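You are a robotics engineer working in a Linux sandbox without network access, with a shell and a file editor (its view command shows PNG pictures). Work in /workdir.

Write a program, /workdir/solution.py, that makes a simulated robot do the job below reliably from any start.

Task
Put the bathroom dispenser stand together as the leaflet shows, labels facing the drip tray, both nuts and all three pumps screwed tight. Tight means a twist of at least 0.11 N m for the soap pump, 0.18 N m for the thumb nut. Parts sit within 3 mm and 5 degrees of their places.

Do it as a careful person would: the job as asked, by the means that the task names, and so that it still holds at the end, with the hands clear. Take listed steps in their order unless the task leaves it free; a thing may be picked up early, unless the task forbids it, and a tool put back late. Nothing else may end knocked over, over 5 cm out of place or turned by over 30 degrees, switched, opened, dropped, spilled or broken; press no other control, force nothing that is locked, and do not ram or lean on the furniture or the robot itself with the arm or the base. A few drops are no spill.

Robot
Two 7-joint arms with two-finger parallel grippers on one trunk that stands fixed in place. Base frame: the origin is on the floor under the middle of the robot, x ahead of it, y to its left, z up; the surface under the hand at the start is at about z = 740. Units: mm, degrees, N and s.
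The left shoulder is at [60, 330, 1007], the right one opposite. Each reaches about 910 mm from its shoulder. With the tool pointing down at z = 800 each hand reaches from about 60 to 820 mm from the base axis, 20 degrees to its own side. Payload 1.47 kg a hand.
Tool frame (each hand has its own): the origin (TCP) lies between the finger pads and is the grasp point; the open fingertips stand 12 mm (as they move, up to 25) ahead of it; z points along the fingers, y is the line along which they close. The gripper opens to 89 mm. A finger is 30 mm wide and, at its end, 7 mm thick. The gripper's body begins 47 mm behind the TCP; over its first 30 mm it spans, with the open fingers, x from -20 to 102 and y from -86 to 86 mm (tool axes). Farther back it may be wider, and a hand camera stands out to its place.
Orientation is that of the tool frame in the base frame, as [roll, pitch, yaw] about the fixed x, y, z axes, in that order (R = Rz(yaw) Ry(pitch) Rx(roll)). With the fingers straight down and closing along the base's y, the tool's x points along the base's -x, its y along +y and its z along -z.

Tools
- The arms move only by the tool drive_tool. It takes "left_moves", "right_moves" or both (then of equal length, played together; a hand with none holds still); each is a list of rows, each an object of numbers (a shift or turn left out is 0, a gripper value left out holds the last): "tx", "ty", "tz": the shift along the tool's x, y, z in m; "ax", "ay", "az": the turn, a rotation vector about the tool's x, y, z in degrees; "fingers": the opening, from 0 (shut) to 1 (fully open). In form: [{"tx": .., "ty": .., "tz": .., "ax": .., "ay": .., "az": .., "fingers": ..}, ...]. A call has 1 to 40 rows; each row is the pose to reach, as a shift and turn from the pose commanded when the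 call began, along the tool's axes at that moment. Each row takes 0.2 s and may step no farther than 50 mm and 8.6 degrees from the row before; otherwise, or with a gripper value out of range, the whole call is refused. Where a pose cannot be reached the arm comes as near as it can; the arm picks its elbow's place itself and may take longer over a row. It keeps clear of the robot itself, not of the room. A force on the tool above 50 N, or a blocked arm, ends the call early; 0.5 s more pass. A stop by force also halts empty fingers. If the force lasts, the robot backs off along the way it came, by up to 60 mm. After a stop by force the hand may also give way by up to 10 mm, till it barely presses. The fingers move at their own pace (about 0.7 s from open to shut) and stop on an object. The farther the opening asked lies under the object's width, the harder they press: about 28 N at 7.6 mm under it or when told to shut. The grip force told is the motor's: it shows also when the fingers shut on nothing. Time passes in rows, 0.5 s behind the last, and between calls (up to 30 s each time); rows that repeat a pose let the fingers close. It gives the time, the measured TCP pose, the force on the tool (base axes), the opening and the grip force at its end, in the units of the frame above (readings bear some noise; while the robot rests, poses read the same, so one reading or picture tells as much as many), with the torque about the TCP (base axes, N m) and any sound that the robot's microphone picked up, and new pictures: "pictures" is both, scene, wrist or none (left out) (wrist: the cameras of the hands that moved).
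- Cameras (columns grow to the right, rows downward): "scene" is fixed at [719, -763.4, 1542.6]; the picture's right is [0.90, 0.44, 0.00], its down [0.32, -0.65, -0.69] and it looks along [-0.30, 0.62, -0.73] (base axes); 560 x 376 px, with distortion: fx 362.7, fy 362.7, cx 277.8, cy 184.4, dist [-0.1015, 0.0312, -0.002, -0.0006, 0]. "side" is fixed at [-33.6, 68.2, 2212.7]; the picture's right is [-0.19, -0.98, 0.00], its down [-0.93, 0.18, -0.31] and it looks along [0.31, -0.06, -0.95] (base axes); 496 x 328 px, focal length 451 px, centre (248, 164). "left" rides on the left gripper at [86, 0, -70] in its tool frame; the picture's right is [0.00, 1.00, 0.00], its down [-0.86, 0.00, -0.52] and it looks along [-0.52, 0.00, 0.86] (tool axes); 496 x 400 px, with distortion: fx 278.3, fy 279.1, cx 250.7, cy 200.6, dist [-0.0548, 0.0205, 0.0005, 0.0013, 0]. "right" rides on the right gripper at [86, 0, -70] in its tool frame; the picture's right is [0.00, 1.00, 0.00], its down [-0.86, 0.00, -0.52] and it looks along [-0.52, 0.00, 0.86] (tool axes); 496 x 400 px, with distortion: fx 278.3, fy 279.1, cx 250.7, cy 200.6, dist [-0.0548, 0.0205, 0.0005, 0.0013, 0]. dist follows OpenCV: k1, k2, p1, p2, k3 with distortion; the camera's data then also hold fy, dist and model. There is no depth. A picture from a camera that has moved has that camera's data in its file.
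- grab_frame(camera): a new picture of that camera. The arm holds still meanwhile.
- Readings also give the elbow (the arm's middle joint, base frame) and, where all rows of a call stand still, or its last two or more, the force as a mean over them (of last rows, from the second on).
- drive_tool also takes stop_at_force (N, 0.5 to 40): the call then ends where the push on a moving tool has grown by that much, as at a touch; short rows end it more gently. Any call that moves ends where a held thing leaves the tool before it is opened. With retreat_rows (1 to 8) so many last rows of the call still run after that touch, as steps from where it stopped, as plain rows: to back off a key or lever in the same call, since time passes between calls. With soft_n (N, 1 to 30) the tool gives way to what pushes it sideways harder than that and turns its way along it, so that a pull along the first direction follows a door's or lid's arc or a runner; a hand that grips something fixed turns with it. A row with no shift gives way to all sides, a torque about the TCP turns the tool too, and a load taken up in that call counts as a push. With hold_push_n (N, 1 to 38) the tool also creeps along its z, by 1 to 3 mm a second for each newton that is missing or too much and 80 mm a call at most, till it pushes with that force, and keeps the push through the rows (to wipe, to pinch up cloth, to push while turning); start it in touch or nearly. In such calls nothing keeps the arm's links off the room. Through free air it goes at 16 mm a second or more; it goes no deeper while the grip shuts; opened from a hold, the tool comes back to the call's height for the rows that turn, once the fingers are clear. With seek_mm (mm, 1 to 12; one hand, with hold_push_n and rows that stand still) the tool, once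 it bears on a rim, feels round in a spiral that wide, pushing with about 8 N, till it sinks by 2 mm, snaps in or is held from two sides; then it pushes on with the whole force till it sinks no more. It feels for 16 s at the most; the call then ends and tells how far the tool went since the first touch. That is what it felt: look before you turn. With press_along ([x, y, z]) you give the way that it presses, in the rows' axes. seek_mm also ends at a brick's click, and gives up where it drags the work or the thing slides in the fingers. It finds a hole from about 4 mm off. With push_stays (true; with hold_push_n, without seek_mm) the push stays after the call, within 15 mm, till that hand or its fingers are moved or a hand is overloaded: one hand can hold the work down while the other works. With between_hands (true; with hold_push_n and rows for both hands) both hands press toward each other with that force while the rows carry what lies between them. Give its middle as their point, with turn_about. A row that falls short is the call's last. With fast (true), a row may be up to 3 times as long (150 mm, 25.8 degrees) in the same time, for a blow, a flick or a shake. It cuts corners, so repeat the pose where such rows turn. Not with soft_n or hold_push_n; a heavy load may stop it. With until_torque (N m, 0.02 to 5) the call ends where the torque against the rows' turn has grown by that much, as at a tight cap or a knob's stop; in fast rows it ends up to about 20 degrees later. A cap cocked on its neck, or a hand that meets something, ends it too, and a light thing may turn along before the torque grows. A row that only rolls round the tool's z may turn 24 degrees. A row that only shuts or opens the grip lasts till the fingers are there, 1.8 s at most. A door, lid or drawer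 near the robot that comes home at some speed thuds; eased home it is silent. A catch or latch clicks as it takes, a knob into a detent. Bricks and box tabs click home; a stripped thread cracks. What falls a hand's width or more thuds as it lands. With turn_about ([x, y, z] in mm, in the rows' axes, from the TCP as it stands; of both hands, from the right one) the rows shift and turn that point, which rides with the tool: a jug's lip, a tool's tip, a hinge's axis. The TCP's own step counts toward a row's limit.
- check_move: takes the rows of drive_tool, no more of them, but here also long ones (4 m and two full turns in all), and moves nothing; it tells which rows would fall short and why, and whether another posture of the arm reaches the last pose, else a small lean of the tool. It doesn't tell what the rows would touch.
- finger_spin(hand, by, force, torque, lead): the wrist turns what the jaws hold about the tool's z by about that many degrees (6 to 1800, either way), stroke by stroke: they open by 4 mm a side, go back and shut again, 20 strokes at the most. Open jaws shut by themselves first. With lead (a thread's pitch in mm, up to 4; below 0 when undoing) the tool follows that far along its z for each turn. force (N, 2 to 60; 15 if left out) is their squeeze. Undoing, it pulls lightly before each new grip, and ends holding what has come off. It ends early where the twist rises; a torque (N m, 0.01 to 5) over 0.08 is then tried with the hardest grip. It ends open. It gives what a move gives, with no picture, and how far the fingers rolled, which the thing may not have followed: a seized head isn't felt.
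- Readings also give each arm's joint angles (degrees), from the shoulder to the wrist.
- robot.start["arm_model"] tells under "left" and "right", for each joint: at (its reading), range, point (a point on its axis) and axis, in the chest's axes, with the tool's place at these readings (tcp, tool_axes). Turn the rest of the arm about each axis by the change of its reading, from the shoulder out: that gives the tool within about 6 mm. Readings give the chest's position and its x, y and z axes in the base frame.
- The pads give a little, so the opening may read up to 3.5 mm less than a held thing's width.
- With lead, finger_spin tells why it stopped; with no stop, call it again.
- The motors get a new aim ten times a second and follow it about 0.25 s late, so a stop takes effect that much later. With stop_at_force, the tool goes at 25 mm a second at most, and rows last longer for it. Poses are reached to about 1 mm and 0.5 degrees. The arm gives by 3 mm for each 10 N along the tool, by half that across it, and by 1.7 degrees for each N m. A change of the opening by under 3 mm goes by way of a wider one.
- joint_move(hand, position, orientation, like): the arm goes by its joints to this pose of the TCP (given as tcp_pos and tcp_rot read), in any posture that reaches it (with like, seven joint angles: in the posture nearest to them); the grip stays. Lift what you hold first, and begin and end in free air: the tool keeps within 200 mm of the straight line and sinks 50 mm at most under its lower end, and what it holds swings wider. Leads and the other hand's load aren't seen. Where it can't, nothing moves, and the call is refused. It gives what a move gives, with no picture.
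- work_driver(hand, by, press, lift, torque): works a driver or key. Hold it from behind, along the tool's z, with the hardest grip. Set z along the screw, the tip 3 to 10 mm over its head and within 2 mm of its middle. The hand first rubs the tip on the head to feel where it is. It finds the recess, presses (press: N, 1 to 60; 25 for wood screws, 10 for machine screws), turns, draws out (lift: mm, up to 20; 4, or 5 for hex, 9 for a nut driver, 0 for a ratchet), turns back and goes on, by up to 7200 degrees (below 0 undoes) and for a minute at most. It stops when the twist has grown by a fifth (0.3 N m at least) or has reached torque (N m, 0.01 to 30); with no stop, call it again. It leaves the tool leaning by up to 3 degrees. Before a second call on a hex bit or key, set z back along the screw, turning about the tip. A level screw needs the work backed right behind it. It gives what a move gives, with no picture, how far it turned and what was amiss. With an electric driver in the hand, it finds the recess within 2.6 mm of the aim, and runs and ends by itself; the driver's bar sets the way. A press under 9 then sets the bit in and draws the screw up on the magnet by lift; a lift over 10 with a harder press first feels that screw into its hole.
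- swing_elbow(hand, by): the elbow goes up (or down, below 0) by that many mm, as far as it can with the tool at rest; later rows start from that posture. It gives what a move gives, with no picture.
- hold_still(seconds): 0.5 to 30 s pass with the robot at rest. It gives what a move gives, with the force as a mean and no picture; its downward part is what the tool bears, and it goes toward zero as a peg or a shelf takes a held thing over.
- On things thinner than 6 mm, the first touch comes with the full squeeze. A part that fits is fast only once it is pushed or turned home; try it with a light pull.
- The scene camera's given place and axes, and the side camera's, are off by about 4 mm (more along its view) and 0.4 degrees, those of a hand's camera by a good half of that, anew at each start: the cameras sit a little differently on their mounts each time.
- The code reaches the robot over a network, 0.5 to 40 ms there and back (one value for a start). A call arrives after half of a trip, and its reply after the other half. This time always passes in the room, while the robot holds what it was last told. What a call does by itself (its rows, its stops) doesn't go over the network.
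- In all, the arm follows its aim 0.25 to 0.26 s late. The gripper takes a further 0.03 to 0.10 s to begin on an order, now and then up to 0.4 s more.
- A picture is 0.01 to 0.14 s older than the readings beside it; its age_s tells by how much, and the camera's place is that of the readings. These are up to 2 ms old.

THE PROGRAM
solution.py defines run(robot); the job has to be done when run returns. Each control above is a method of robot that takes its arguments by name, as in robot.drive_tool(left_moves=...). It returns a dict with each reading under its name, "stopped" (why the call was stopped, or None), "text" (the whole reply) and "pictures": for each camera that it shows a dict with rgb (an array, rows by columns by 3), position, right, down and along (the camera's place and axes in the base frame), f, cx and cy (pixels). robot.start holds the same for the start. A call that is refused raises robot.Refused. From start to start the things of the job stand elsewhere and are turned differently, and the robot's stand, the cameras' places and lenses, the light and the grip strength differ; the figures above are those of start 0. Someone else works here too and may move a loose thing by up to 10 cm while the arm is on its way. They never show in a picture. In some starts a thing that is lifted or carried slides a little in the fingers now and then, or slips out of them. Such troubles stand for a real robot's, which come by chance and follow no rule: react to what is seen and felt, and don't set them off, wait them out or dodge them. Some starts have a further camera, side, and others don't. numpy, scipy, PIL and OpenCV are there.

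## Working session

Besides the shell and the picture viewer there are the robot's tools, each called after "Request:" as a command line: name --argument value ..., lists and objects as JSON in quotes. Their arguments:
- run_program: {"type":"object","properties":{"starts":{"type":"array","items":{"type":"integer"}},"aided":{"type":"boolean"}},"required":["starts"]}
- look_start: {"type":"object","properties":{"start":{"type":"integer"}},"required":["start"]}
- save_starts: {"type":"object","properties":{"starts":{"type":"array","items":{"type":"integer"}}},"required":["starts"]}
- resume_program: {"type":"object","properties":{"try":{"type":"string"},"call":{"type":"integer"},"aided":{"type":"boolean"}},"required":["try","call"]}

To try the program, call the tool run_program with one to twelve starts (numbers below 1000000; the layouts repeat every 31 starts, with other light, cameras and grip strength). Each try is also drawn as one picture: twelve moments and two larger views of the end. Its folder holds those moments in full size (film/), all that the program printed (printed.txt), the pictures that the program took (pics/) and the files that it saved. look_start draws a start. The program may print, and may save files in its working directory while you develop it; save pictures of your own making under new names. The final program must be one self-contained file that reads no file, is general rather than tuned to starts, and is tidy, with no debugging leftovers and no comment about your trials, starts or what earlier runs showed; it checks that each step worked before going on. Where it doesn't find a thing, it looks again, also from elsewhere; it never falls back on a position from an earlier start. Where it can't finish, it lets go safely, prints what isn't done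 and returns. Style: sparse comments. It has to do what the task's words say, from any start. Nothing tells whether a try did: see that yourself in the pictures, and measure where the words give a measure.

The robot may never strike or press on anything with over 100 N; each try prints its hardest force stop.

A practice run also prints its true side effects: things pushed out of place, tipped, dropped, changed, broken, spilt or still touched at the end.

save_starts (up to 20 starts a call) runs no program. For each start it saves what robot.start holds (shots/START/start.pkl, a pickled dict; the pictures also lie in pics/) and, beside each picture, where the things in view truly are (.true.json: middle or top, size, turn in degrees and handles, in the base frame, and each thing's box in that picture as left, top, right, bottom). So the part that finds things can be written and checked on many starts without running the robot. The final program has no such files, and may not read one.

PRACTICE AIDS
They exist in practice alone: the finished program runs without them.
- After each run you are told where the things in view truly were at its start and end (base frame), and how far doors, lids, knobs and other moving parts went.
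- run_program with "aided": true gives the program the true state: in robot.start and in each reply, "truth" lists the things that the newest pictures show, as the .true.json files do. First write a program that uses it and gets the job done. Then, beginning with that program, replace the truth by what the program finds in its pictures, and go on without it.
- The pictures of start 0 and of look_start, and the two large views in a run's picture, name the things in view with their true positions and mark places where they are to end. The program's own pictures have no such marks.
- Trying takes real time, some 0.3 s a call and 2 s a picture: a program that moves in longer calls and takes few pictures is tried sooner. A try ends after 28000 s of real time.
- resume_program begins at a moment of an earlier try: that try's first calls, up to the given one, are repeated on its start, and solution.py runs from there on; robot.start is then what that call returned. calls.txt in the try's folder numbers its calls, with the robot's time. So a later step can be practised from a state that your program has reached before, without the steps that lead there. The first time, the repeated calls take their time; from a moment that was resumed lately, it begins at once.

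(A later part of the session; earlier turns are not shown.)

```bash
cd /workdir; cat src/p5_room.py
```

```text
# ---------------------------------------------------------------- room to move
# Hands and arms are clouds of balls: rows of x, y, z and radius.

DOWN = frame(np.diag([-1.0, 1.0, -1.0]))
TRUNK_FRONT, AMPLE, SAG = 150.0, 30.0, 25.0


def box_balls(box, margin):
    radius = min(box.half.min(), 14)
    centres = box.mid + lattice(*[np.linspace(-s, s, int(np.ceil(1.6 * s / radius)) + 1) for s in box.half - radius])
    return np.c_[centres, np.full(len(centres), radius + margin)]


@functools.cache
def hand_balls(opening):
    tip, y = finger_reach(opening), opening / 2
    finger = np.vstack([box_balls(Box(15, (y, y + 6.5), (tip - 45, tip)), 0),
                        box_balls(Box(9, (y, y + 13), (tip - 45, tip - 12)), 0),
                        box_balls(Box(17, (y, y + 19), (tip - 52, tip - 38)), 2),
                        box_balls(Box(17, (20, 54 + 0.38 * opening), (-75, -40)), 3)])
    body = [Box((-25, 33), 52, (-150, -45)), Box((-56, -33), 18, (-115, -80)),
            Box((77, 112), 13, (-96, -64)), Box((37, 95), 13, (-128, -88))]
    wrist = [(0, 0, -back, 46) for back in (135, 165, 195, 225, 255)]
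    return np.vstack([finger, finger * [1, -1, 1, 1], *(box_balls(box, 5) for box in body), wrist])


def placed(poses, points):
    return points[:, :3] @ np.swapaxes(poses[..., :3, :3], -1, -2) + poses[..., None, :3, 3]


def shifted(pose, shifts):
    poses = np.tile(pose, (len(shifts), 1, 1))
    poses[:, :3, 3] += shifts
    return poses


def gaps(centres, radii, things, table=TABLE, trunk=TRUNK_FRONT, most=AMPLE):
    """How far each ball is from the things, the table and the trunk."""
    radii = np.broadcast_to(radii, centres.shape[:-1]).ravel()
    flat = centres.reshape(-1, 3)
    result = np.minimum(np.minimum(flat[:, 2] - table, flat[:, 0] - trunk) - radii, most)
    for thing in things:
        corners = apply(thing.pose, thing.bounds.corners)
        near = np.flatnonzero(flat[:, 2] - radii < corners[:, 2].max() + most)
        for k in (0, 1):
            near = near[np.abs(flat[near, k] - corners[:, k].mean()) - radii[near] < np.ptp(corners[:, k]) / 2 + most]
        if len(near):
            found = thing.distance(flat[near], radii[near] + most) - radii[near]
            result[near] = np.minimum(result[near], found)
    return result.reshape(centres.shape[:-1])


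def hand_gap(poses, opening, things, **limits):
    balls = hand_balls(round(opening))
    return gaps(placed(poses, balls), balls[:, 3], things, **limits).min(-1)


def arm_gap(arm, joints, things):
    links, chain = arm.chain.links(joints), arm.chain
    elbow, wrist = (placed(links[:, k], chain.points[k:k + 1]) for k in (3, 5))
    parts = np.linspace(0, 1, 8)[:, None]
    centres = elbow + parts * (wrist - elbow)
    return gaps(centres, 58, things, trunk=-np.inf).min(-1)


def strain(joints):
    """How awkward postures are; infinite where they are of no use."""
    bend, twist, pitch, roll = joints[..., 3], np.abs(joints[..., 4]), joints[..., 5], np.abs(joints[..., 6])
    cost = (ramp(bend, 65, 40) + 2 * ramp(twist, 50, 125) + ramp(pitch, 100, 128) + 1.5 * ramp(pitch, 25, 5)
            + ramp(roll, 130, 168))
    return np.where((twist < 125) & (pitch > -50) & (pitch < 128) & (roll < 168), cost, np.inf)


def way_length(a, b):
    return np.abs(a - b).max(-1) / 100


def slide(arm, joints, pose, way, opening, things, least):
    """The posture at the end of a straight shift of the hand; None where reach or room is lacking."""
    count = int(norm(way) / 9) + 1
    poses = shifted(pose, np.linspace(0, 1, count + 1)[1:, None] * way)
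    path = arm.chain.solve(poses, joints)
    if not np.isfinite(strain(path)).all() or np.abs(np.diff(np.vstack([joints, path]), axis=0)).max() > 9:
        return None
    if hand_gap(poses, opening, things).min() < least or arm_gap(arm, path, things).min() < 0:
        return None
    return path[-1]


def climb(arm, joints):
    """Postures that lift the hand in steps of 10 mm: straight up as far as the arm can, then from the shoulder."""
    pose, path = arm.chain.forward(joints[None])[0], [joints]
    step = np.degrees(10 / max(norm((pose[:3, 3] - arm.chain.shoulder)[:2]), 300))
    for posture in arm.chain.solve(shifted(pose, np.arange(10, 500, 10)[:, None] * UP), joints):
        if not np.isfinite(strain(posture)) or np.abs(posture - path[-1]).max() > 9:
            pitch = np.cos(np.radians(path[-1][4])) * (path[-1][5] < 125)
            posture = path[-1] + step * np.array([0, -1, 0, 0, 0, pitch, 0])
        path.append(posture)


def route(arm, end, things, floor):
    """Postures that lead to this one, as low as there is room, and the room at each."""
    def room(path, sag=0):
        poses = arm.chain.forward(path)
        carried = AMPLE if load is None else gaps(placed(poses, load) - sag * UP, 0, things).min(-1)
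        hand = hand_gap(poses, arm.opening if arm.held else arm.asked, things, table=floor)
        return np.minimum(np.minimum(hand, arm_gap(arm, path, things) + 10), carried)

    load = arm.held and apply(arm.held.local, arm.held.skin(10))
    climbs = [climb(arm, joints) for joints in (arm.posture, end)]
    heights = [arm.chain.forward(path[:1])[0, 2, 3] for path in climbs]
    for height in (0, 840, 880, 920, 960, 1000, 1050, 1120, 1200):
        up, down = (path[:max(0, int(height - z) // 10) + 1] for path, z in zip(climbs, heights))
        across = np.linspace(up[-1], down[-1], int(np.abs(up[-1] - down[-1]).max() / 2) + 2)
        rooms = [room(up), room(across, SAG), room(down)]
        done = np.linspace(0, 8 * np.abs(up[-1] - down[-1]).max(), len(across))
        needed = np.minimum(np.minimum(rooms[0][0] + 0.2 * done, rooms[2][0] + 0.2 * done[::-1]), 22)
        if np.all(rooms[1] > needed - 2) and all(gap.min() > min(gap[0], 8) - 2 for gap in rooms[::2]):
            return np.vstack([up, across, down[::-1]]), np.r_[rooms[0], rooms[1], rooms[2][::-1]]
    return None


def camera_poses(point, distance, ways):
    """Tool poses that look at the point from these directions, with the point above the fingers in the picture."""
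    return np.array([frame(aimed(-way, side * np.cross(UP, way)), point + distance * way) @ turn(x=-12)
                     for way in ways for side in (1, -1)]) @ inverse(CAMERA)


def directions(*rises):
    return np.vstack([circle(12) * np.cos(rise) + UP * np.sin(rise) for rise in np.radians(rises)])


# ---------------------------------------------------------------- plans for moving a thing

Margins = collections.namedtuple("Margins", "gap room")
ROOMY, NARROW, RELEASE = Margins(14, 0.8), Margins(7, -1.5), Margins(8, -1.5)


class Target:
    """Poses at which a thing may be set down, on a base or else on the table.

    Gates are the heights at which the hand lines up on the way down; slack is how high the thing may be let go,
    sink how far it goes down when it is screwed on.
    """

    def __init__(self, poses, base=None, gates=(), slack=4, sink=0, costs=0, from_above=False):
        self.local, self.base, self.gates, self.slack, self.sink = np.array(poses), base, gates, slack, sink
        self.costs, self.from_above, self.hover = costs + np.zeros(len(poses)), from_above, max((15, *gates)) + 28

    @property
    def poses(self):
        return self.base.pose @ self.local if self.base else self.local

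    def seat_of(self, thing):
        """The pose at which the thing is already, if any."""
        if thing.pose is not None:
            pose = min(self.poses, key=lambda pose: norm(rotation_between(pose, thing.pose)))
            off = apply(thing.pose, thing.spine) - apply(pose, thing.spine)
            if norm(off[:, :2]).max() < 4.5 and -2 - self.sink < off[:, 2].min() and off[:, 2].max() < 2:
                return pose
        return None


Grasp = collections.namedtuple("Grasp", "pose width cost")
Pick = collections.namedtuple("Pick", "arm grasp approach joints lift margins")
Place = collections.namedtuple("Place", "target index joints retreat")


@functools.cache
def grasps_of(kind):
    """The tool poses, in a thing's frame, that its holds allow."""
    thing, result = kind(pose=np.eye(4)), []
    for point, way, width, depths, cost in kind.holds:
        for rank, depth in enumerate(depths):
            poses = np.array([frame(aimed(-UP, side * np.cross(UP, way)), point) @ turn(y=lean)
                              @ shift(z=depth - finger_reach(width)) for side in (1, -1) for lean in range(0, 360, 15)])
            centres = [(placed(poses, balls), balls[:, 3])
                       for balls in (hand_balls(round(width + gap)) for gap in (3, ROOMY.gap))]
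            free = np.min([(thing.distance(c, 60) - radii).min(1) for c, radii in centres], 0) > 0.5
            result += [Grasp(pose, width, cost + 0.6 * rank) for pose in poses[free]]
    return result


def exits(thing, things):
    """The shifts that draw a thing clear of its neighbours."""
    ways = [45 * UP] + [110 * way + rise * UP for rise in (30, 8) for way in circle(16)]
    skin = apply(thing.pose, thing.skin(6))
    now = gaps(skin, 0, things, table=0)
    parts = np.linspace(0, 1, 13)[1:, None, None]
    free = (way for way in ways if np.all(gaps(skin + parts * way, 0, things, table=0) > np.minimum(now, 0) - 2.5))
    first = next(free, None)
    return [] if first is None else [first] if first is ways[0] else [first, *free]


def plan_pick(arm, thing, grasp, things, lifts, margins):
    pose, opening, room = thing.pose @ grasp.pose, grasp.width + margins.gap, margins.room
    joints = arm.chain.solve(pose)
    if not np.isfinite(strain(joints[0])) or arm_gap(arm, joints, things)[0] < 0:
        return None
    if min(hand_gap(pose, width, things) for width in (opening, grasp.width)) < room:
        return None
    lift = next((way for way in lifts if slide(arm, joints[0], pose, way, grasp.width, things, room - 0.3) is not None), None)
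    for approach in (-75 * pose[:3, 2], 75 * UP, 75 * unit(UP - pose[:3, 2])) if lift is not None else ():
        standoff = slide(arm, joints[0], pose, approach, opening, things + [thing], room)
        if standoff is not None:
            return Pick(arm, grasp, approach, standoff, lift, margins)
    return None


def plan_place(arm, thing, grasp, target, index, things):
    set_down = copy.copy(thing)
    set_down.pose = target.poses[index]
    pose, opening = shift(z=target.slack / 2) @ set_down.pose @ grasp.pose, grasp.width + RELEASE.gap
    joints = arm.chain.solve(pose)
    if not np.isfinite(strain(joints[0])) or arm_gap(arm, joints, things)[0] < 0:
        return None
    hover = slide(arm, joints[0], pose, target.hover * UP, grasp.width, things, RELEASE.room)
    for retreat in (-60 * pose[:3, 2], 60 * UP, 60 * unit(UP - pose[:3, 2])) if hover is not None else ():
        if slide(arm, joints[0], pose, retreat, opening, things + [set_down], RELEASE.room) is not None:
            return Place(target, index, hover, retreat)
    return None


def pose_cost(poses, joints):
    """Favours an easy posture, a hand that points down and a camera that is not under it."""
    lean, camera = np.degrees(np.arccos(np.clip(-poses[..., 2, 2], -1, 1))), poses[..., 2, 0]
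    return np.where(lean < 100, strain(joints) + lean / 40 + 2 * ramp(camera, -0.4, -0.9), np.inf)


def pick_options(arms, thing, things, margins):
    """Rows of arm, grasp, posture and cost for the likeliest ways to take a thing."""
    options, grasps = [], grasps_of(type(thing))
    for width in {grasp.width for grasp in grasps}:
        chosen = [grasp for grasp in grasps if grasp.width == width]
        poses = thing.pose @ np.array([grasp.pose for grasp in chosen])
        kept = np.flatnonzero(poses[:, 2, 2] < 0.15)
        kept = kept[hand_gap(poses[kept], width, []) > margins.room]
        room = np.minimum(*(hand_gap(poses[kept], width + gap, things, most=8) for gap in (0, margins.gap)))
        kept, room = kept[room > margins.room], room[room > margins.room]
        for arm in arms if len(kept) else ():
            joints = arm.chain.solve(poses[kept])
            costs = pose_cost(poses[kept], joints) + way_length(joints, arm.joints) + 3 * ramp(room, 4, margins.room)
            options += [(arm, chosen[i], posture, cost + chosen[i].cost)
                        for i, posture, cost in zip(kept, joints, costs) if np.isfinite(cost)]
    return sorted(options, key=lambda option: option[3])[:4000 // max(1, len(arms))]


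def pairings(options, target, things):
    """Pairs of an option's and a target pose's number, the likeliest first."""
    options, rows = options[:max(40, 9000 // len(target.local))], []
    for number, (arm, grasp, joints, cost) in enumerate(options):
        if not target.from_above or grasp.pose[2, 2] < -0.99:
            poses = shift(z=target.slack / 2) @ target.poses @ grasp.pose
            if poses[0, 2, 2] < 0.18 or target.base is None:
                ends = arm.chain.solve(poses)
                costs = cost + target.costs + pose_cost(poses, ends) + way_length(ends, joints)
                rows += [(costs[i], number, i, poses[i], grasp.width) for i in np.flatnonzero(np.isfinite(costs))]
    rows.sort(key=lambda row: row[0])
    for first in range(0, min(len(rows), 1500), 100):
        batch = [(cost, number, i, hand_gap(pose, width + RELEASE.gap, things, most=8))
                 for cost, number, i, pose, width in rows[first:first + 100]]
        batch.sort(key=lambda row: row[0] + 3 * ramp(row[3], 5, RELEASE.room))
        yield from (row[1:3] for row in batch if row[3] > RELEASE.room)


def plan_move(arms, thing, target, things, margins=ROOMY, accept=lambda pose: True):
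    """A pick and a place that bring the thing to the target, or None."""
    lifts = exits(thing, things) or [45 * UP] * (margins is NARROW)
    options = pick_options(arms, thing, things, margins) if lifts else []
    pick_for = functools.cache(lambda n: plan_pick(options[n][0], thing, options[n][1], things, lifts, margins))
    accepted = functools.cache(lambda index: accept(target.poses[index]))
    for number, index in pairings(options, target, things):
        pick = pick_for(number)
        place = pick and plan_place(pick.arm, thing, pick.grasp, target, index, things)
        if place and accepted(index):
            return pick, place
    return None


def free_spots(thing, things, area, liked, count=60):
    """A target of resting poses on the open table; liked gives a cost for each place."""
    spots = lattice(*(np.arange(low, high, 30) for low, high in area), (TABLE,))
    skin, poses, costs = thing.skin(30), [], []
    for rest, yaw in itertools.product(thing.set_downs, range(0, 360, 30)):
        turned = shifted(turn(z=yaw) @ rest, spots)
        points = placed(turned, skin)
        room = gaps(points, 0, things, table=0, most=60).min(1)
        inside = np.all((points[..., :2] > area[:, 0]) & (points[..., :2] < area[:, 1]), (1, 2))
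        cost = np.where(inside & (room > 15), 3 * ramp(room, 60, 15) + liked(spots), np.inf)
        best = np.argsort(cost)[:3 * count // (12 * len(thing.set_downs)):3]
        poses += [turned[i] for i in best if np.isfinite(cost[i])]
        costs += [cost[i] for i in best if np.isfinite(cost[i])]
    if not poses:
        raise Trouble(f"there is no room on the table for the {thing.name}")
    return Target(poses, costs=np.array(costs))


# ---------------------------------------------------------------- plans for sliding the stand

UPRIGHT_REACH, FRICTION_RADIUS = 688.0, 120.0


def spare_reach(arms, poses):
    """The reach left to an upright hand at the farthest place where something is screwed on."""
    places = placed(poses, lattice(SOCKETS + POSTS, (ROW,), (0,)))[..., :2]
    return UPRIGHT_REACH - np.min([norm(places - arm.chain.shoulder[:2]) for arm in arms], 0).max(-1)


def dragged(pose, hook, pulls, steps=8):
    """The stand's poses along the way, for each straight pull at this point of it."""
    poses = [np.tile(pose, (len(pulls), 1, 1))]
    for _ in range(steps):
        lever = poses[-1][:, :3, :3] @ hook
        angles = np.cross(lever, pulls / steps)[:, 2] / (FRICTION_RADIUS ** 2 + hook @ hook)
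        moved = about(UP, np.zeros(3), np.degrees(angles)) @ poses[-1]
        moved[:, :3, 3] = poses[-1][:, :3, 3] + lever + pulls / steps - moved[:, :3, :3] @ hook
        poses.append(moved)
    return np.stack(poses, 1)


def plan_drag(arms, stand, things, area):
    """Arm, hooked tool pose, pull, the stand's poses on the way and the loose things that are in it."""
    pulls = lattice(np.arange(-260, 41, 20), np.arange(-280, 281, 20), (0,))
    rim, options = Box(142, 55, (6, 6.1)).skin(20)[::2], []
    for socket in SOCKETS:
        hook = np.array([socket, ROW, 0])
        poses = dragged(stand.pose, hook, pulls)
        ends = placed(poses[:, -1], rim)
        spare = spare_reach(arms, poses[:, -1])
        for i in np.flatnonzero((spare > 0) & (ends[..., 0].min(1) > area[0, 0] - 30)):
            swept = placed(poses[i], rim)
            close = [t for t in things if gaps(swept[1:], 0, [t], table=0).min()
                     < min(25 if isinstance(t, Bottle) else 12, gaps(swept[0], 0, [t], table=0).min() - 1)]
            if all(t.loose for t in close):
                cost = norm(pulls[i]) / 100 + 1.5 * len(close) + 2 * ramp(spare[i], 30, 0)
                options.append((cost, socket, pulls[i], poses[i], close))
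    for _, socket, pull, poses, close in sorted(options, key=lambda option: option[0])[:150]:
        rest = [t for t in things if t not in close]
        for arm, yaw in itertools.product(arms, (0, 180, 90, -90)):
            tool = stand.pose @ shift(socket, ROW, PLATE + 2 + finger_reach(0)) @ turn(z=yaw) @ DOWN
            joints = arm.chain.solve(tool)[0]
            posts = [solid.distance(placed(inverse(stand.pose) @ tool, hand_balls(0))) - hand_balls(0)[:, 3]
                     for solid in stand.solids[5:]]
            if strain(joints) < 2 and np.min(posts) > 8 and all(
                    slide(arm, joints, tool, way, 0, rest, 4) is not None for way in (pull + 22 * unit(pull), 70 * UP)):
                return arm, tool, pull, poses, close
    return None
```

```bash
cd /workdir; cat src/p6_cell.py
```

```text
# ---------------------------------------------------------------- moving about and finding things

SURVEY = ((440, 130), (700, 130), (700, 430), (440, 440))
WHOLE_TABLE = ((230, 1000), (-720, 720))


class Cell:
    """The arms, and what is known of the things. A thing without a pose has not been found."""

    def __init__(self, robot):
        state = dict(robot.start)
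        self.arms = [Arm(robot, state, side) for side in ("right", "left")]
        self.busy, self.stand_in_doubt = None, False
        self.stand, self.tray, self.bar, self.holder = Stand(), Tray(), Bar(), Holder()
        self.bottles = [Bottle("shampoo", "green"), Bottle("conditioner", "cream"), Bottle("body wash", "brown")]
        self.nuts, self.pumps = [Nut() for _ in POSTS], [Pump() for _ in SOCKETS]
        self.parts = [self.bar, self.tray, *self.bottles, *self.pumps, *self.nuts]
        self.leaflet, self.rest = Leaflet(), Rest()
        self.things = [self.leaflet, self.holder, self.rest, self.stand, *self.parts]
        self.area = np.array([(440.0, 800.0), (-450.0, 450.0)])

    @property
    def held(self):
        return self.busy and self.busy.held

    @property
    def floor(self):
        """The height that the hands keep above, for the sake of tall things that have not been found."""
        return TABLE + BOTTLE_TOP * any(thing.pose is None for thing in (self.stand, *self.bottles))

    def known(self, *but):
        return [thing for thing in self.things if thing.pose is not None and thing not in but]

    def parking(self, arm):
        return arm.chain.solve(upright(300, 560 * arm.outward, 180 + 40 * arm.outward, 1150) @ DOWN)[0]

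    def park(self):
        if self.busy:
            arm = self.busy
            self.go(arm, self.parking(arm), 0)
            self.busy = None
            if np.abs(arm.joints - self.parking(arm)).max() > 40:
                arm.jump(self.parking(arm))

    def go(self, arm, joints, opening=None):
        """Brings one arm to a posture, with the other out of its way."""
        if self.busy is not arm:
            self.park()
            self.busy = arm
        things = self.known(arm.held)
        if opening is not None and hand_gap(arm.pose, opening, things) > 5:
            arm.asked = opening
        for _ in range(3):
            arm.raise_elbow()
            way = route(arm, joints, things, self.floor)
            if way is None:
                raise Trouble(f"the {arm.side} arm has no free way")
            stopped = arm.travel(*way)
            if stopped != FELL_SHORT:
                break
        if stopped:
            raise Trouble(f"the {arm.side} arm was stopped on its way")
        if opening not in (None, arm.asked):
            arm.grip(opening)

    def look(self):
        return self.busy.look(self.area[0, 0])

    def look_at(self, point, distance, ways=directions(75, 55), arms=None, but=None):
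        """A view of the point from the handiest of these directions."""
        options, things = [], self.known()
        poses = np.vstack([camera_poses(point, distance * part, ways) for part in (1, 1.25)])
        eyes = placed(poses, CAMERA[None, :3, 3])[:, 0]
        marks = point + 15 * np.r_[circle(6), [UP]]
        hidden = [np.any([marks[:, 2] < 0] + [t.hides(eye, marks) for t in things if t is not but], 0) for eye in eyes]
        cramped = hand_gap(poses, 0, things, table=self.floor) < 22
        costs = 6 * np.mean(hidden, 1) + norm(eyes - point) / distance * 3 + 99 * cramped
        for arm in arms or self.arms:
            joints = arm.chain.solve(poses)
            total = costs + strain(joints) + 2 * way_length(joints, arm.joints) + 2 * (arm is not self.busy)
            options += [(cost, arm, posture) for cost, posture in zip(total, joints) if cost < 99]
        for _, arm, joints in sorted(options, key=lambda option: option[0])[:12]:
            if route(arm, joints, things, self.floor) is not None:
                self.go(arm, joints, 0)
                return self.look()
        return None

    def look_round(self, point, distance, count, rises, **choices):
        """Views of the point from several sides, as far as they can be had."""
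        views, ways = [], directions(*rises)
        while len(views) < count and len(ways):
            view = self.look_at(point, distance, ways, **choices)
            if view is None:
                break
            views.append(view)
            ways = ways[unit(ways[:, :2]) @ unit((view.eye - point)[:2]) < 0.4]
        return views

    def survey(self):
        views, camera = [], frame(aimed(-UP, (0, -1, 0)))
        for arm in self.arms:
            for x, y in SURVEY:
                joints = arm.chain.solve(shift(x, y * arm.outward, TABLE + 425) @ camera @ inverse(CAMERA))[0]
                self.go(arm, joints, 0)
                views.append(self.look())
        return views

    def spot(self, thing, views, region, **scope):
        """Searches the views for a thing; True if it shows there."""
        found = bool(views) and search(thing, views, self.known(thing, *thing.riders), region, **scope) > thing.sure
        thing.pose, thing.views = (thing.pose, list(views)) if found else (None, [])
        thing.label_found = False
        return found

    def around(self, point, reach, beyond):
        """The region about a point, as far as it is on the table."""
        limits = self.area + [-beyond, beyond]
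        return np.clip(point[:2, None] + [-reach, reach], limits[:, :1], limits[:, 1:])

    def inspect(self, thing, point, reach):
        """Searches round a point from several sides, and again round the find if that is far from it."""
        for _ in range(2):
            point, thing.pose = np.r_[self.around(point, 0, 60)[:, 0], min(point[2], TABLE + 60)], None
            views = self.look_round(point, 270, 4, (75, 55))
            if not self.spot(thing, views, self.around(point, reach, 110), highest=thing.highest):
                return False
            if norm((thing.middle - point)[:2]) < 110:
                break
            point, reach = thing.middle, 60
        return True

    def hunt(self, thing, anywhere=True):
        """Looks for a thing: where it was last, over the whole table, then round whatever could hide it."""
        if thing.pose is not None:
            thing.lose()
        if thing.lost_at is not None and self.inspect(thing, thing.lost_at, 200):
            return
        if anywhere and self.spot(thing, self.survey(), WHOLE_TABLE, highest=0) and self.inspect(thing, thing.middle, 60):
            return
        for cover in [self.holder, self.stand, *self.pumps, self.tray, self.bar]:
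            if cover.pose is not None and cover is not thing and not cover.fitted:
                spot = np.r_[cover.middle[:2], TABLE + 30]
                views = self.look_round(spot, 260, 4, (60, 45), but=cover)
                region = self.around(spot, 60 + norm(cover.bounds.half), 50)
                if any(self.spot(thing, some, region, count=8, highest=thing.highest if some is views else None)
                       for some in (views, *itertools.combinations(views, 2))):
                    return
        raise Trouble(f"the {thing.name} is nowhere to be seen")

    def confirm(self, thing, view):
        """Refines a thing's pose with a new view; False if that doesn't show it there."""
        before, things = thing.pose, self.known()
        earlier = [v for v in thing.views if v.sees(thing.corners, ()).any()][-4:] if not thing.flat else []
        settle(thing, earlier + [view], things)
        if edge_support(thing, [view], things) * np.sqrt(shade_support(thing, [view], things)) < 0.7 * thing.sure:
            thing.pose = before
            return False
        thing.views = thing.views[-8:] + [view]
        if norm(rotation_between(before, thing.pose)) > 25:
            thing.label_found = False
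        return True

    def check(self, thing, view):
        """Makes sure of a thing and its loose neighbours; False if it took further looking."""
        lost = [] if self.confirm(thing, view) else [thing]
        for other in self.known(thing):
            near = other.loose and not other.fitted and other.distance(thing.corners).min() < 70
            if near and view.sees(other.corners, self.known(other)).mean() > 0.7 and not self.confirm(other, view):
                lost.append(other)
        for other in lost:
            self.hunt(other)
        return not lost

    def check_stand(self, view):
        """A single view can't place the stand well, but it can tell that the stand has been moved."""
        pose, things = self.stand.pose, self.known()
        fit(self.stand, [view], things, freedom((1.5, 1.5, 0), (0, 0, 0.5)), (2, 1))
        support = EdgeMatch(self.stand, view, things, 2).support()
        self.stand.pose = pose
        if (support.sum() + 15) / (len(support) + 30) < 0.26:
            self.stand_in_doubt = True
            raise Trouble("the stand is not where it was")

    def measure_stand(self):
        stand = self.stand
        for _ in range(3):
            if stand.pose is None:
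                self.hunt(stand)
            before, views = stand.pose, self.look_round(stand.middle - 35 * UP, 250, 4, (70, 50), but=stand)
            if views and fit(stand, views, self.known(), FLAT, (8, 4, 2, 1.2, 0.8)) > 0.36:
                self.stand_in_doubt = False
                return
            if not self.spot(stand, views, self.around(before[:3, 3], 150, 50)):
                stand.lose(before[:3, 3])
        raise Trouble("the stand doesn't show well")

    def read_label(self, bottle):
        ways = directions(55, 40)
        for _ in range(5):
            faces = find_label(bottle, self.known())
            if bottle.label_found:
                return
            view = self.look_at(bottle.middle, 230, ways[np.max(ways @ faces.T, 1) > 0.45], but=bottle)
            if view is None:
                return
            ways = ways[ways @ unit(view.eye - bottle.middle) < 0.97]
            if bottle.fitted:
                bottle.views.append(view)
            else:
                self.check(bottle, view)

    def get_bearings(self):
        """Finds the things, and the errors in the mounts of the hand cameras."""
        for arm in self.arms:
            arm.jump(self.parking(arm))
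        views = self.survey()
        self.spot(self.leaflet, views, ((600, 1000), WHOLE_TABLE[1]))
        for thing in (self.holder, self.bar, self.tray, self.stand, *self.bottles):
            self.spot(thing, views, WHOLE_TABLE)
        if self.bar.pose is not None and self.bar.pose[2, 3] > TABLE + 5:
            self.rest.pose = self.bar.pose @ shift(z=TABLE - self.bar.pose[2, 3])
        if self.stand.pose is None:
            self.hunt(self.stand)
        calibrate(self.known(self.leaflet, self.rest), views, self.known(), views[::len(SURVEY)])
        for thing in self.pumps + self.nuts:
            self.spot(thing, views, WHOLE_TABLE)
        self.area = np.transpose([f(np.vstack([t.corners for t in self.known(self.leaflet)])[:, :2], 0)
                                  for f in (np.min, np.max)])
        close = [view for arm in self.arms[::-1]
                 for view in self.look_round(self.stand.middle - 35 * UP, 240, 3, (70, 50), arms=[arm], but=self.stand)]
        flat = [t for t in self.known(self.leaflet, self.rest) if not isinstance(t, Pump)]
        calibrate(flat, views + close, self.known(), close, (4, 2, 1.2, 0.8, 0.8))
        for thing in self.known():
            thing.views += close
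        for thing in self.parts:
            if thing.pose is None:
                self.hunt(thing, anywhere=False)
```

```bash
cd /workdir; cat src/p7_job.py
```

```text
# ---------------------------------------------------------------- the job

PUMP_RESTING, NUT_RESTING, SCREWING_HEIGHT = BOTTLE_TOP - 68.4, STUD_TOP - 2.5, TABLE + POST_TOP + 39
TOUCH, STROKE = {"stop_at_force": 6}, 145

# The width in the grip, the opening and lift between strokes, the twists needed and aimed at, and the most turning.
Thread = collections.namedtuple("Thread", "width opening lift needed aim most")
NUT_THREAD, PUMP_THREAD = Thread(26.3, 38, 0, 0.18, 0.28, 3600), Thread(31.6, 46, 46, 0.11, 0.21, 1500)


class Job(Cell):
    taken_from = None

    def take(self, thing, pick):
        arm, goal, width = pick.arm, thing.pose @ pick.grasp.pose, pick.grasp.width
        start = shift(*pick.approach) @ goal
        if norm((start - arm.aim)[:3, 3]) > 3 or norm(rotation_between(arm.aim, start)) > 2:
            arm.line(start)
        stopped = arm.line(shift(*5 * unit(pick.approach)) @ goal, **TOUCH) or arm.line_up(goal, 1, 1.5, **TOUCH)
        blocked = stopped and norm((arm.pose - goal)[:3, 3]) > 5
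        if blocked or abs(arm.grip(0) - width) > 4.5:
            arm.grip(width + pick.margins.gap)
            arm.line(start)
            thing.lose()
            raise Trouble(f"the fingers {'did not get to' if blocked else 'missed'} the {thing.name}")
        arm.held, self.taken_from, thing.views, thing.screwed = thing, thing.pose, [], 0
        thing.attach(arm)
        if arm.slide(pick.lift, stop_at_force=14) or abs(arm.opening - width) > 4.5:
            arm.line(goal, **TOUCH)
            self.let_go(self.taken_from, width + pick.margins.gap, pick.approach)
            thing.lose()
            raise Trouble(f"the {thing.name} did not come up with the hand")

    def let_go(self, pose, opening, retreat):
        arm = self.busy
        arm.held.attach(None)
        arm.held.pose, arm.held = pose, None
        arm.grip(opening)
        arm.slide(retreat)

    def in_hand(self, grasp, view):
        """Finds how the held thing sits in the fingers, in which it may have sunk or tilted; False if it doesn't show."""
        thing, tool, things = self.held, self.busy.pose, self.known()
        basis, sink = freedom((5, 0.15, 4), (0.3, 5, 0.3), tool[:3, :3]), -tool[2, :3] * [1, 0, 1]
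        results = []
        for tilts in ((0,), (-12, 12, -25, 25)):
            for far, tilt in itertools.product((0, 8, 16, 26, 36, 46), tilts):
                thing.local = shift(*far * sink) @ turn(y=tilt) @ inverse(grasp.pose)
                if thing.bounds.distance(inverse(thing.local)[:3, 3] + 15 * thing.local[2, :3]) < 12:
                    support = fit(thing, [view], things, basis, (6, 3, 1.5, 1))
                    moved = norm((thing.local - inverse(grasp.pose))[:3, 3])
                    results.append((support - 0.05 * ramp(moved, 3, 12), thing.local))
            support, thing.local = max(results, key=lambda result: result[0])
            if support > 0.45:
                break
        if support < 0.22:
            thing.local = inverse(grasp.pose)
        return support >= 0.22

    def lower(self, place, feel):
        """Lowers the held thing till it touches; False if that isn't at the height of its place."""
        arm, target = self.busy, place.target
        goal = target.poses[place.index] @ inverse(self.held.local)
        for height in target.gates:
            gate = shift(z=height) @ goal
            touched = arm.line(gate, **TOUCH) or arm.line_up(gate, **TOUCH)
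            if touched:
                break
        else:
            touched = arm.slide(((goal - arm.pose)[2, 3] - 7) * UP, step=4, **TOUCH)
        if feel and (arm.pose - goal)[2, 3] > target.slack:
            arm.drive([np.zeros(6)] * 2, hold_push_n=9, seek_mm=4, press_along=(-arm.pose[2, :3]).tolist())
        return target.base is None or touched and (arm.pose - goal)[2, 3] < target.slack

    def put(self, thing, grasp, place):
        arm, target = self.busy, place.target
        self.go(arm, place.joints)
        for attempt in range(4):
            if target.base and abs(arm.opening - grasp.width) > 4.5:
                raise Trouble(f"the {thing.name} slid in the fingers")
            view = self.look()
            if not self.in_hand(grasp, view) and target.base:
                raise Trouble(f"the {thing.name} doesn't show in the hand")
            if target.base:
                self.check_stand(view)
            hover = shift(z=target.hover) @ target.poses[place.index] @ inverse(thing.local)
            if norm((hover - arm.aim)[:3, 3]) > 3 or norm(rotation_between(arm.aim, hover)) > 1:
                arm.line(hover, step=8)
            if self.lower(place, attempt > 0):
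                self.let_go(target.poses[place.index], max(grasp.width, arm.opening) + RELEASE.gap, place.retreat)
                return
            arm.line(hover)
        self.stand_in_doubt = True
        raise Trouble(f"the {thing.name} does not go home")

    def carry(self, thing, plan):
        """Takes a thing after a fresh look at it, and sets it down; gives its target, or None if there is no plan."""
        seen_from = None
        for _ in range(6):
            move = plan()
            if move is None:
                return None
            pick, place = move
            self.go(pick.arm, pick.joints, pick.grasp.width + pick.margins.gap)
            if seen_from is not None and norm((pick.arm.pose - seen_from)[:3, 3]) < 60:
                break
            planned, seen_from = thing.pose, pick.arm.pose
            if not self.check(thing, self.look()):
                seen_from = None
            elif norm(thing.middle - apply(planned, thing.bounds.mid)) < 12 and (
                    norm(rotation_between(planned, thing.pose)) < 12):
                pick = plan_pick(pick.arm, thing, pick.grasp, self.known(thing), [pick.lift], pick.margins)
                if pick:
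                    break
        else:
            raise Trouble(f"the {thing.name} does not stay where it is seen")
        self.take(thing, pick)
        self.put(thing, pick.grasp, place)
        if place.target.base is None:
            self.check(thing, self.look())
        return place.target

    def spots(self, thing, keep_clear=()):
        shoulders = [arm.chain.shoulder[:2] for arm in self.arms]

        def liked(spots):
            reaches = np.array([norm(spots[:, :2] - shoulder) for shoulder in shoulders])
            return (2 * ramp(np.abs(reaches.min(0) - 460), 80, 220) + ramp(reaches.max(0), 600, 800)
                    + norm((spots - thing.middle)[:, :2]) / 400)

        return free_spots(thing, self.known(thing) + list(keep_clear), self.area, liked)

    def plan_step(self, thing, target, things, keep_clear, margins):
        """A move to the target, or else to a place on the table, if possible one that leads on to the target."""
        def leads_on(pose):
            moved = copy.copy(thing)
            moved.pose = pose
            return next(tries) < 8 and plan_move(self.arms, moved, target, things) is not None

        if isinstance(thing, Bottle) and target and not thing.label_found:
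            self.read_label(thing)
            target = target if thing.label_found else None
        move, tries = target and plan_move(self.arms, thing, target, things, margins), itertools.count()
        if move is None:
            spots = self.spots(thing, keep_clear)
            move = target and plan_move(self.arms, thing, spots, things, margins, leads_on)
            move = move or plan_move(self.arms, thing, spots, things, margins)
        return move

    def bring(self, thing, target=None, keep_clear=(), waiting=()):
        """Brings a thing to the target, or just out of the way; what hinders that is set aside first."""
        def plan(goal, *without):
            return self.plan_step(thing, goal, self.known(thing, *without), keep_clear, margins)

        margins = ROOMY
        for _ in range(8):
            if thing.pose is None:
                self.hunt(thing)
            reached = self.carry(thing, lambda: plan(target))
            if reached:
                if target in (None, reached):
                    return
                margins = ROOMY
                continue
            near = [t for t in self.known(thing, *waiting)
                    if t.loose and not t.fitted and t.distance(thing.corners).min() < 60]
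            if near and plan(None, *near):
                skin = apply(thing.pose, thing.skin(10))
                hindrance = min(near, key=lambda t: (plan(None, t) is None, t.distance(skin).min()))
                self.bring(hindrance, None, keep_clear, (*waiting, thing))
            elif margins is ROOMY:
                margins = NARROW
            else:
                break
        thing.lose()
        raise Trouble(f"the {thing.name} cannot be taken")

    def set_aside(self):
        """Puts what the hand holds on the table, or else back where it was."""
        arm, thing = self.busy, self.held
        self.in_hand(Grasp(inverse(thing.local), arm.opening, 0), self.look())
        grasp, things = Grasp(inverse(thing.local), max(arm.opening, thing.holds[0][2]), 0), self.known(thing)
        for target in (self.spots(thing), Target([self.taken_from])):
            for _, index in pairings([(arm, grasp, arm.joints, 0)], target, things):
                place = plan_place(arm, thing, grasp, target, index, things)
                if place:
                    return self.put(thing, grasp, place)
        raise Trouble(f"the {thing.name} cannot be set down")

    def recover(self):
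        """After a step went wrong: empties the hand, and finds the stand and the parts that are lost."""
        arm, thing = self.busy, self.held
        if thing and arm.empty:
            self.let_go(None, 0, max(0, TABLE + 170 - arm.pose[2, 3]) * UP)
            thing.lose(arm.pose[:3, 3])
        elif thing:
            self.set_aside()
        if self.stand_in_doubt:
            self.measure_stand()
        for part in self.parts:
            if part.pose is None and part.lost_at is not None:
                self.hunt(part)

    def insist(self, step, *arguments):
        """True once the step has worked."""
        for _ in range(8):
            try:
                self.recover()
                step(*arguments)
                return True
            except Trouble as trouble:
                print(trouble)
        return False

    def finish(self):
        """Leaves the hands empty and clear."""
        with contextlib.suppress(Trouble):
            if self.held and not self.busy.empty:
                self.set_aside()
        with contextlib.suppress(Trouble):
            if self.held and not self.busy.empty:
                self.busy.slide(-300 * UP, **TOUCH)
        with contextlib.suppress(Trouble):
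            if self.held:
                self.let_go(None, self.busy.opening + ROOMY.gap, -70 * self.busy.pose[:3, 2] + 30 * UP)
            self.park()

    def draw_stand_near(self):
        """Clears the stand, and slides it by a socket till an upright hand reaches every screw."""
        stand = self.stand
        for part in self.known(stand):
            if part.loose and not part.fitted and part.distance(apply(stand.pose, stand.skin(5))).min() < 6:
                self.bring(part)
        for _ in range(6):
            if spare_reach(self.arms, stand.pose) > -8:
                return
            plan = plan_drag(self.arms, stand, self.known(stand), self.area)
            if plan is None:
                break
            arm, tool, pull, poses, hindrances = plan
            if hindrances:
                self.bring(hindrances[0], None, [Stand(pose) for pose in poses[::2]])
                continue
            self.go(arm, arm.chain.solve(shift(z=70) @ tool)[0], 0)
            self.check_stand(self.look())
            if arm.line(shift(z=26) @ tool, **TOUCH) or arm.line_up(shift(z=26) @ tool, 1.5, 2, **TOUCH):
                raise Trouble("the fingers did not get into the socket")
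            arm.line(tool, **TOUCH)
            way = unit(pull)
            arm.slide(20 * way - 2 * UP, step=6)
            stopped = arm.slide(pull - 2 * UP, step=9)
            arm.slide(-17 * way + 4 * UP, step=6)
            arm.slide(70 * UP)
            stand.pose, self.stand_in_doubt = poses[0 if stopped else -1], True
            self.measure_stand()
            if stopped:
                raise Trouble("the stand did not slide")
        raise Trouble("the stand cannot be brought within reach")

    def sits(self, part, pose, loose_by=(3, 3, 0), turned_by=3):
        """Looks whether a part is at this pose, from elsewhere too if it doesn't seem so."""
        for attempt in range(3):
            view = self.look_at(part.middle, 220, directions(55, 40)[attempt::3], but=part) if attempt else self.look()
            part.pose = pose
            if view is not None:
                things, pump = self.known(), isinstance(part, Pump)
                variants = [pose] + (spout_turns(part, [view], things) if pump else [])
                support = best_fit(part, variants, [view], things, freedom(loose_by, (0, 0, turned_by)), (4, 2, 1))
                off = inverse(pose) @ part.pose
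                if support > 0.25 and norm(off[:3, 3]) < 2.8 and (abs(yaw_of(off)) < 5 or turned_by > 5):
                    part.views = [view]
                    return True
        part.pose = pose
        return False

    def fix(self, part):
        part.attach(self.stand)
        self.stand.riders.append(part)

    def unfix(self, part):
        part.attach(None)
        self.stand.riders.remove(part)

    def install(self, part, target):
        """Brings a part to its place on the stand, unless it is there, and makes sure of it."""
        bottle = isinstance(part, Bottle)
        if part.fitted:
            self.unfix(part)
        if bottle and part.pose is not None and not part.flat:
            self.read_label(part)
        seat = target.seat_of(part)
        if seat is None:
            self.bring(part, target)
            seat = part.pose
        if not self.sits(part, seat):
            self.stand_in_doubt = True
            part.lose()
            raise Trouble(f"the {part.name} does not sit in its place")
        self.fix(part)
        if bottle:
            part.label_found = False
            self.read_label(part)
            if angle_between(part.pose[:3, 1], seat[:3, 1]) > 45:
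                raise Trouble(f"the label of the {part.name} faces the wrong way")

    def hand_for(self, part):
        """The arm that turns a part from above, its postures over it by wrist angle, and its pose round it unwound."""
        centre = upright(*part.pose[:2, 3], 180, SCREWING_HEIGHT) @ DOWN
        postures = {arm: arm.chain.solve(shift(z=50) @ centre, spare=2)[0] for arm in self.arms}
        arm = min(self.arms, key=lambda arm: strain(postures[arm]) + (arm is not self.busy))
        if np.isnan(postures[arm]).any():
            raise Trouble(f"the {part.name} is out of reach")
        sense = np.sign(arm.chain.axes[6] @ arm.chain.tool[:3, 2])
        return arm, lambda wound: np.r_[postures[arm][:6], sense * wound], centre @ turn(z=-sense * postures[arm][6])

    def grip_on_thread(self, part, thread, goal):
        arm = self.busy
        from_above = (arm.aim - goal)[2, 3] > 10
        blocked = from_above and arm.line(shift(z=4) @ goal, **TOUCH) or arm.line_up(goal, 1, 1.5, **TOUCH)
        if blocked or abs(arm.grip(0) - thread.width) > 4.5:
            arm.grip(thread.opening)
            arm.slide(60 * UP)
            raise Trouble(f"the fingers did not get round the {part.name}")

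    def aim_spout(self, pump):
        """Points the spout at the tray while the pump is still loose; its thread takes whole turns."""
        for _ in range(4):
            views, things = self.look_round(apply(pump.pose, 90 * UP), 190, 2, (75, 55), but=pump), self.known()
            if views:
                best_fit(pump, spout_turns(pump, views, things), views, things, freedom((1, 1, 1), (0, 0, 15)))
            off = signed_angle(pump.pose[:3, 1], self.stand.pose[:3, 1], -UP)
            if abs(off) < 4:
                return
            arm, posture, centre = self.hand_for(pump)
            spout = signed_angle(centre[:3, 0], pump.pose[:3, 1], -UP)
            off, lift = self.variant(pump, off)
            start = min(spout + np.array([-180, 0, 180]), key=lambda at: abs(at + off / 2) + 360 * (abs(at) > STROKE))
            angle = np.clip(start + off, -STROKE, STROKE) - start
            self.go(arm, posture(start), PUMP_THREAD.opening)
            self.grip_on_thread(pump, PUMP_THREAD, centre @ turn(z=start))
            if lift:
                arm.slide(lift * UP, **TOUCH)
            arm.roll(angle)
            arm.slide(-(lift + 3) * UP, step=4, **TOUCH)
            pump.pose = pump.pose @ turn(z=-angle)
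            arm.grip(PUMP_THREAD.opening)
            arm.slide(60 * UP)

    def variant(self, pump, off):
        n = sum(p.fitted for p in self.pumps)
        return [(off, 4), (off % 360 - 360 if abs(off) > 12 else off, 0), (off, 9)][n]

    def tighten(self, arm, thread):
        """Turns on in small steps; True once the twist shows the thread to be tight."""
        twists = []
        while len(twists) < 14 and arm.wound < 168:
            arm.drive([(0, 0, 0, 0, 0, 3.5)] * 3)
            twists.append(arm.reading("torque")[2])
            if norm(arm.reading("ft_force")[:2]) > 9 or abs(arm.opening - thread.width) > 4.5:
                return False
            if len(twists) > 1 and np.mean(twists[-2:]) > thread.aim:
                return True
        return len(twists) > 8 and np.mean(twists[-4:]) > thread.needed + 0.04

    def screw(self, part, thread):
        """Turns a part home from above, stroke by stroke. A spout is kept between the fingers."""
        arm, posture, centre = self.hand_for(part)
        spout, wound, tight = signed_angle(centre[:3, 0], part.pose[:3, 1], -UP), None, False
        for _ in range(20):
            start = (spout + STROKE) % 180 - STROKE if thread.lift else -STROKE
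            goal = centre @ turn(z=start)
            if wound is None:
                self.go(arm, posture(start), thread.opening)
            elif arm.line(shift(z=thread.lift) @ centre @ turn(z=wound)) or arm.roll(start - wound, until_torque=0.3):
                break
            self.grip_on_thread(part, thread, goal)
            tight = arm.roll(STROKE - start, hold_push_n=4, until_torque=0.13) and self.tighten(arm, thread)
            turned = (signed_angle(goal[:3, 0], arm.pose[:3, 0], -UP) + 15) % 360 - 15
            wound, spout, part.pose = start + turned, spout + turned, part.pose @ turn(z=-turned)
            part.screwed += turned
            arm.grip(thread.opening)
            arm.aim = arm.pose
            if tight or part.screwed > thread.most:
                break
        if tight and thread.lift:
            # The bottle has turned along within its play, and is turned back to the middle of it.
            arm.grip(0)
            arm.roll(-3.5)
            arm.grip(thread.opening)
        arm.slide(60 * UP)
        if not tight:
            raise Trouble(f"the {part.name} did not get tight")

    def fasten(self, parts, target, thread):
        """Puts the handiest of these parts on its thread, unless one is there already, and screws it tight."""
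        axis = target.poses[0, :3, 3]
        part = min((p for p in parts if not p.fitted), key=lambda p: np.inf if p.pose is None else norm(p.middle - axis))
        seat = target.seat_of(part)
        if seat is None or part.screwed > thread.most:
            self.bring(part, target)
            if not self.sits(part, part.pose, (1, 1, 3), 10):
                part.lose()
                raise Trouble(f"the {part.name} did not stay on its thread")
        else:
            part.pose = seat
        try:
            if isinstance(part, Pump) and not part.screwed:
                self.aim_spout(part)
            self.screw(part, thread)
            if not self.sits(part, upright(*part.pose[:2, 3], yaw_of(part.pose), axis[2] - target.sink), (1, 1, 3), 15):
                raise Trouble(f"the {part.name} is not all the way down")
        except Trouble:
            self.stand_in_doubt = True
            part.lose()
            raise
        self.fix(part)

    def steps(self):
        """What is to be done, in the leaflet's order."""
        stand, either_way = self.stand, [np.eye(4), turn(z=180)]
        any_way = np.array([turn(z=yaw) for yaw in range(0, 360, 15)])
        tray_place = Target(shift(0, TRAY_ROW, PLATE) @ either_way, stand, (16, 11), 8)
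        yield "finding the parts", self.get_bearings
        yield "bringing the stand within reach", self.draw_stand_near
        yield "drip tray", self.install, self.tray, tray_place
        for bottle, x in zip(self.bottles, SOCKETS):
            yield bottle.name, self.install, bottle, Target([shift(x, ROW, PLATE)], stand, (25, 22), 3)
        yield "lock bar", self.install, self.bar, Target(shift(0, ROW, POST_TOP) @ either_way, stand, (25, 22, 19), 4)
        for number, x in enumerate(POSTS, 1):
            target = Target(shift(x, ROW, NUT_RESTING) @ any_way[::2], stand, (6, 4), 2.5, 9.5, from_above=True)
            yield f"thumb nut {number}", self.fasten, self.nuts, target, NUT_THREAD
        for bottle in self.bottles:
            target = Target(shift(z=PUMP_RESTING) @ any_way, bottle, (73, 10, 7), 3, 5.6)
            yield f"pump of the {bottle.name}", self.fasten, self.pumps, target, PUMP_THREAD
        yield "last look at the drip tray", self.install, self.tray, tray_place


def run(robot):
    job = Job(robot)
    steps = list(job.steps())
    while steps and job.insist(*steps[0][1:]):
        steps.pop(0)
    job.finish()
    if steps:
        print("Not done:", ", ".join(step[0] for step in steps))
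```

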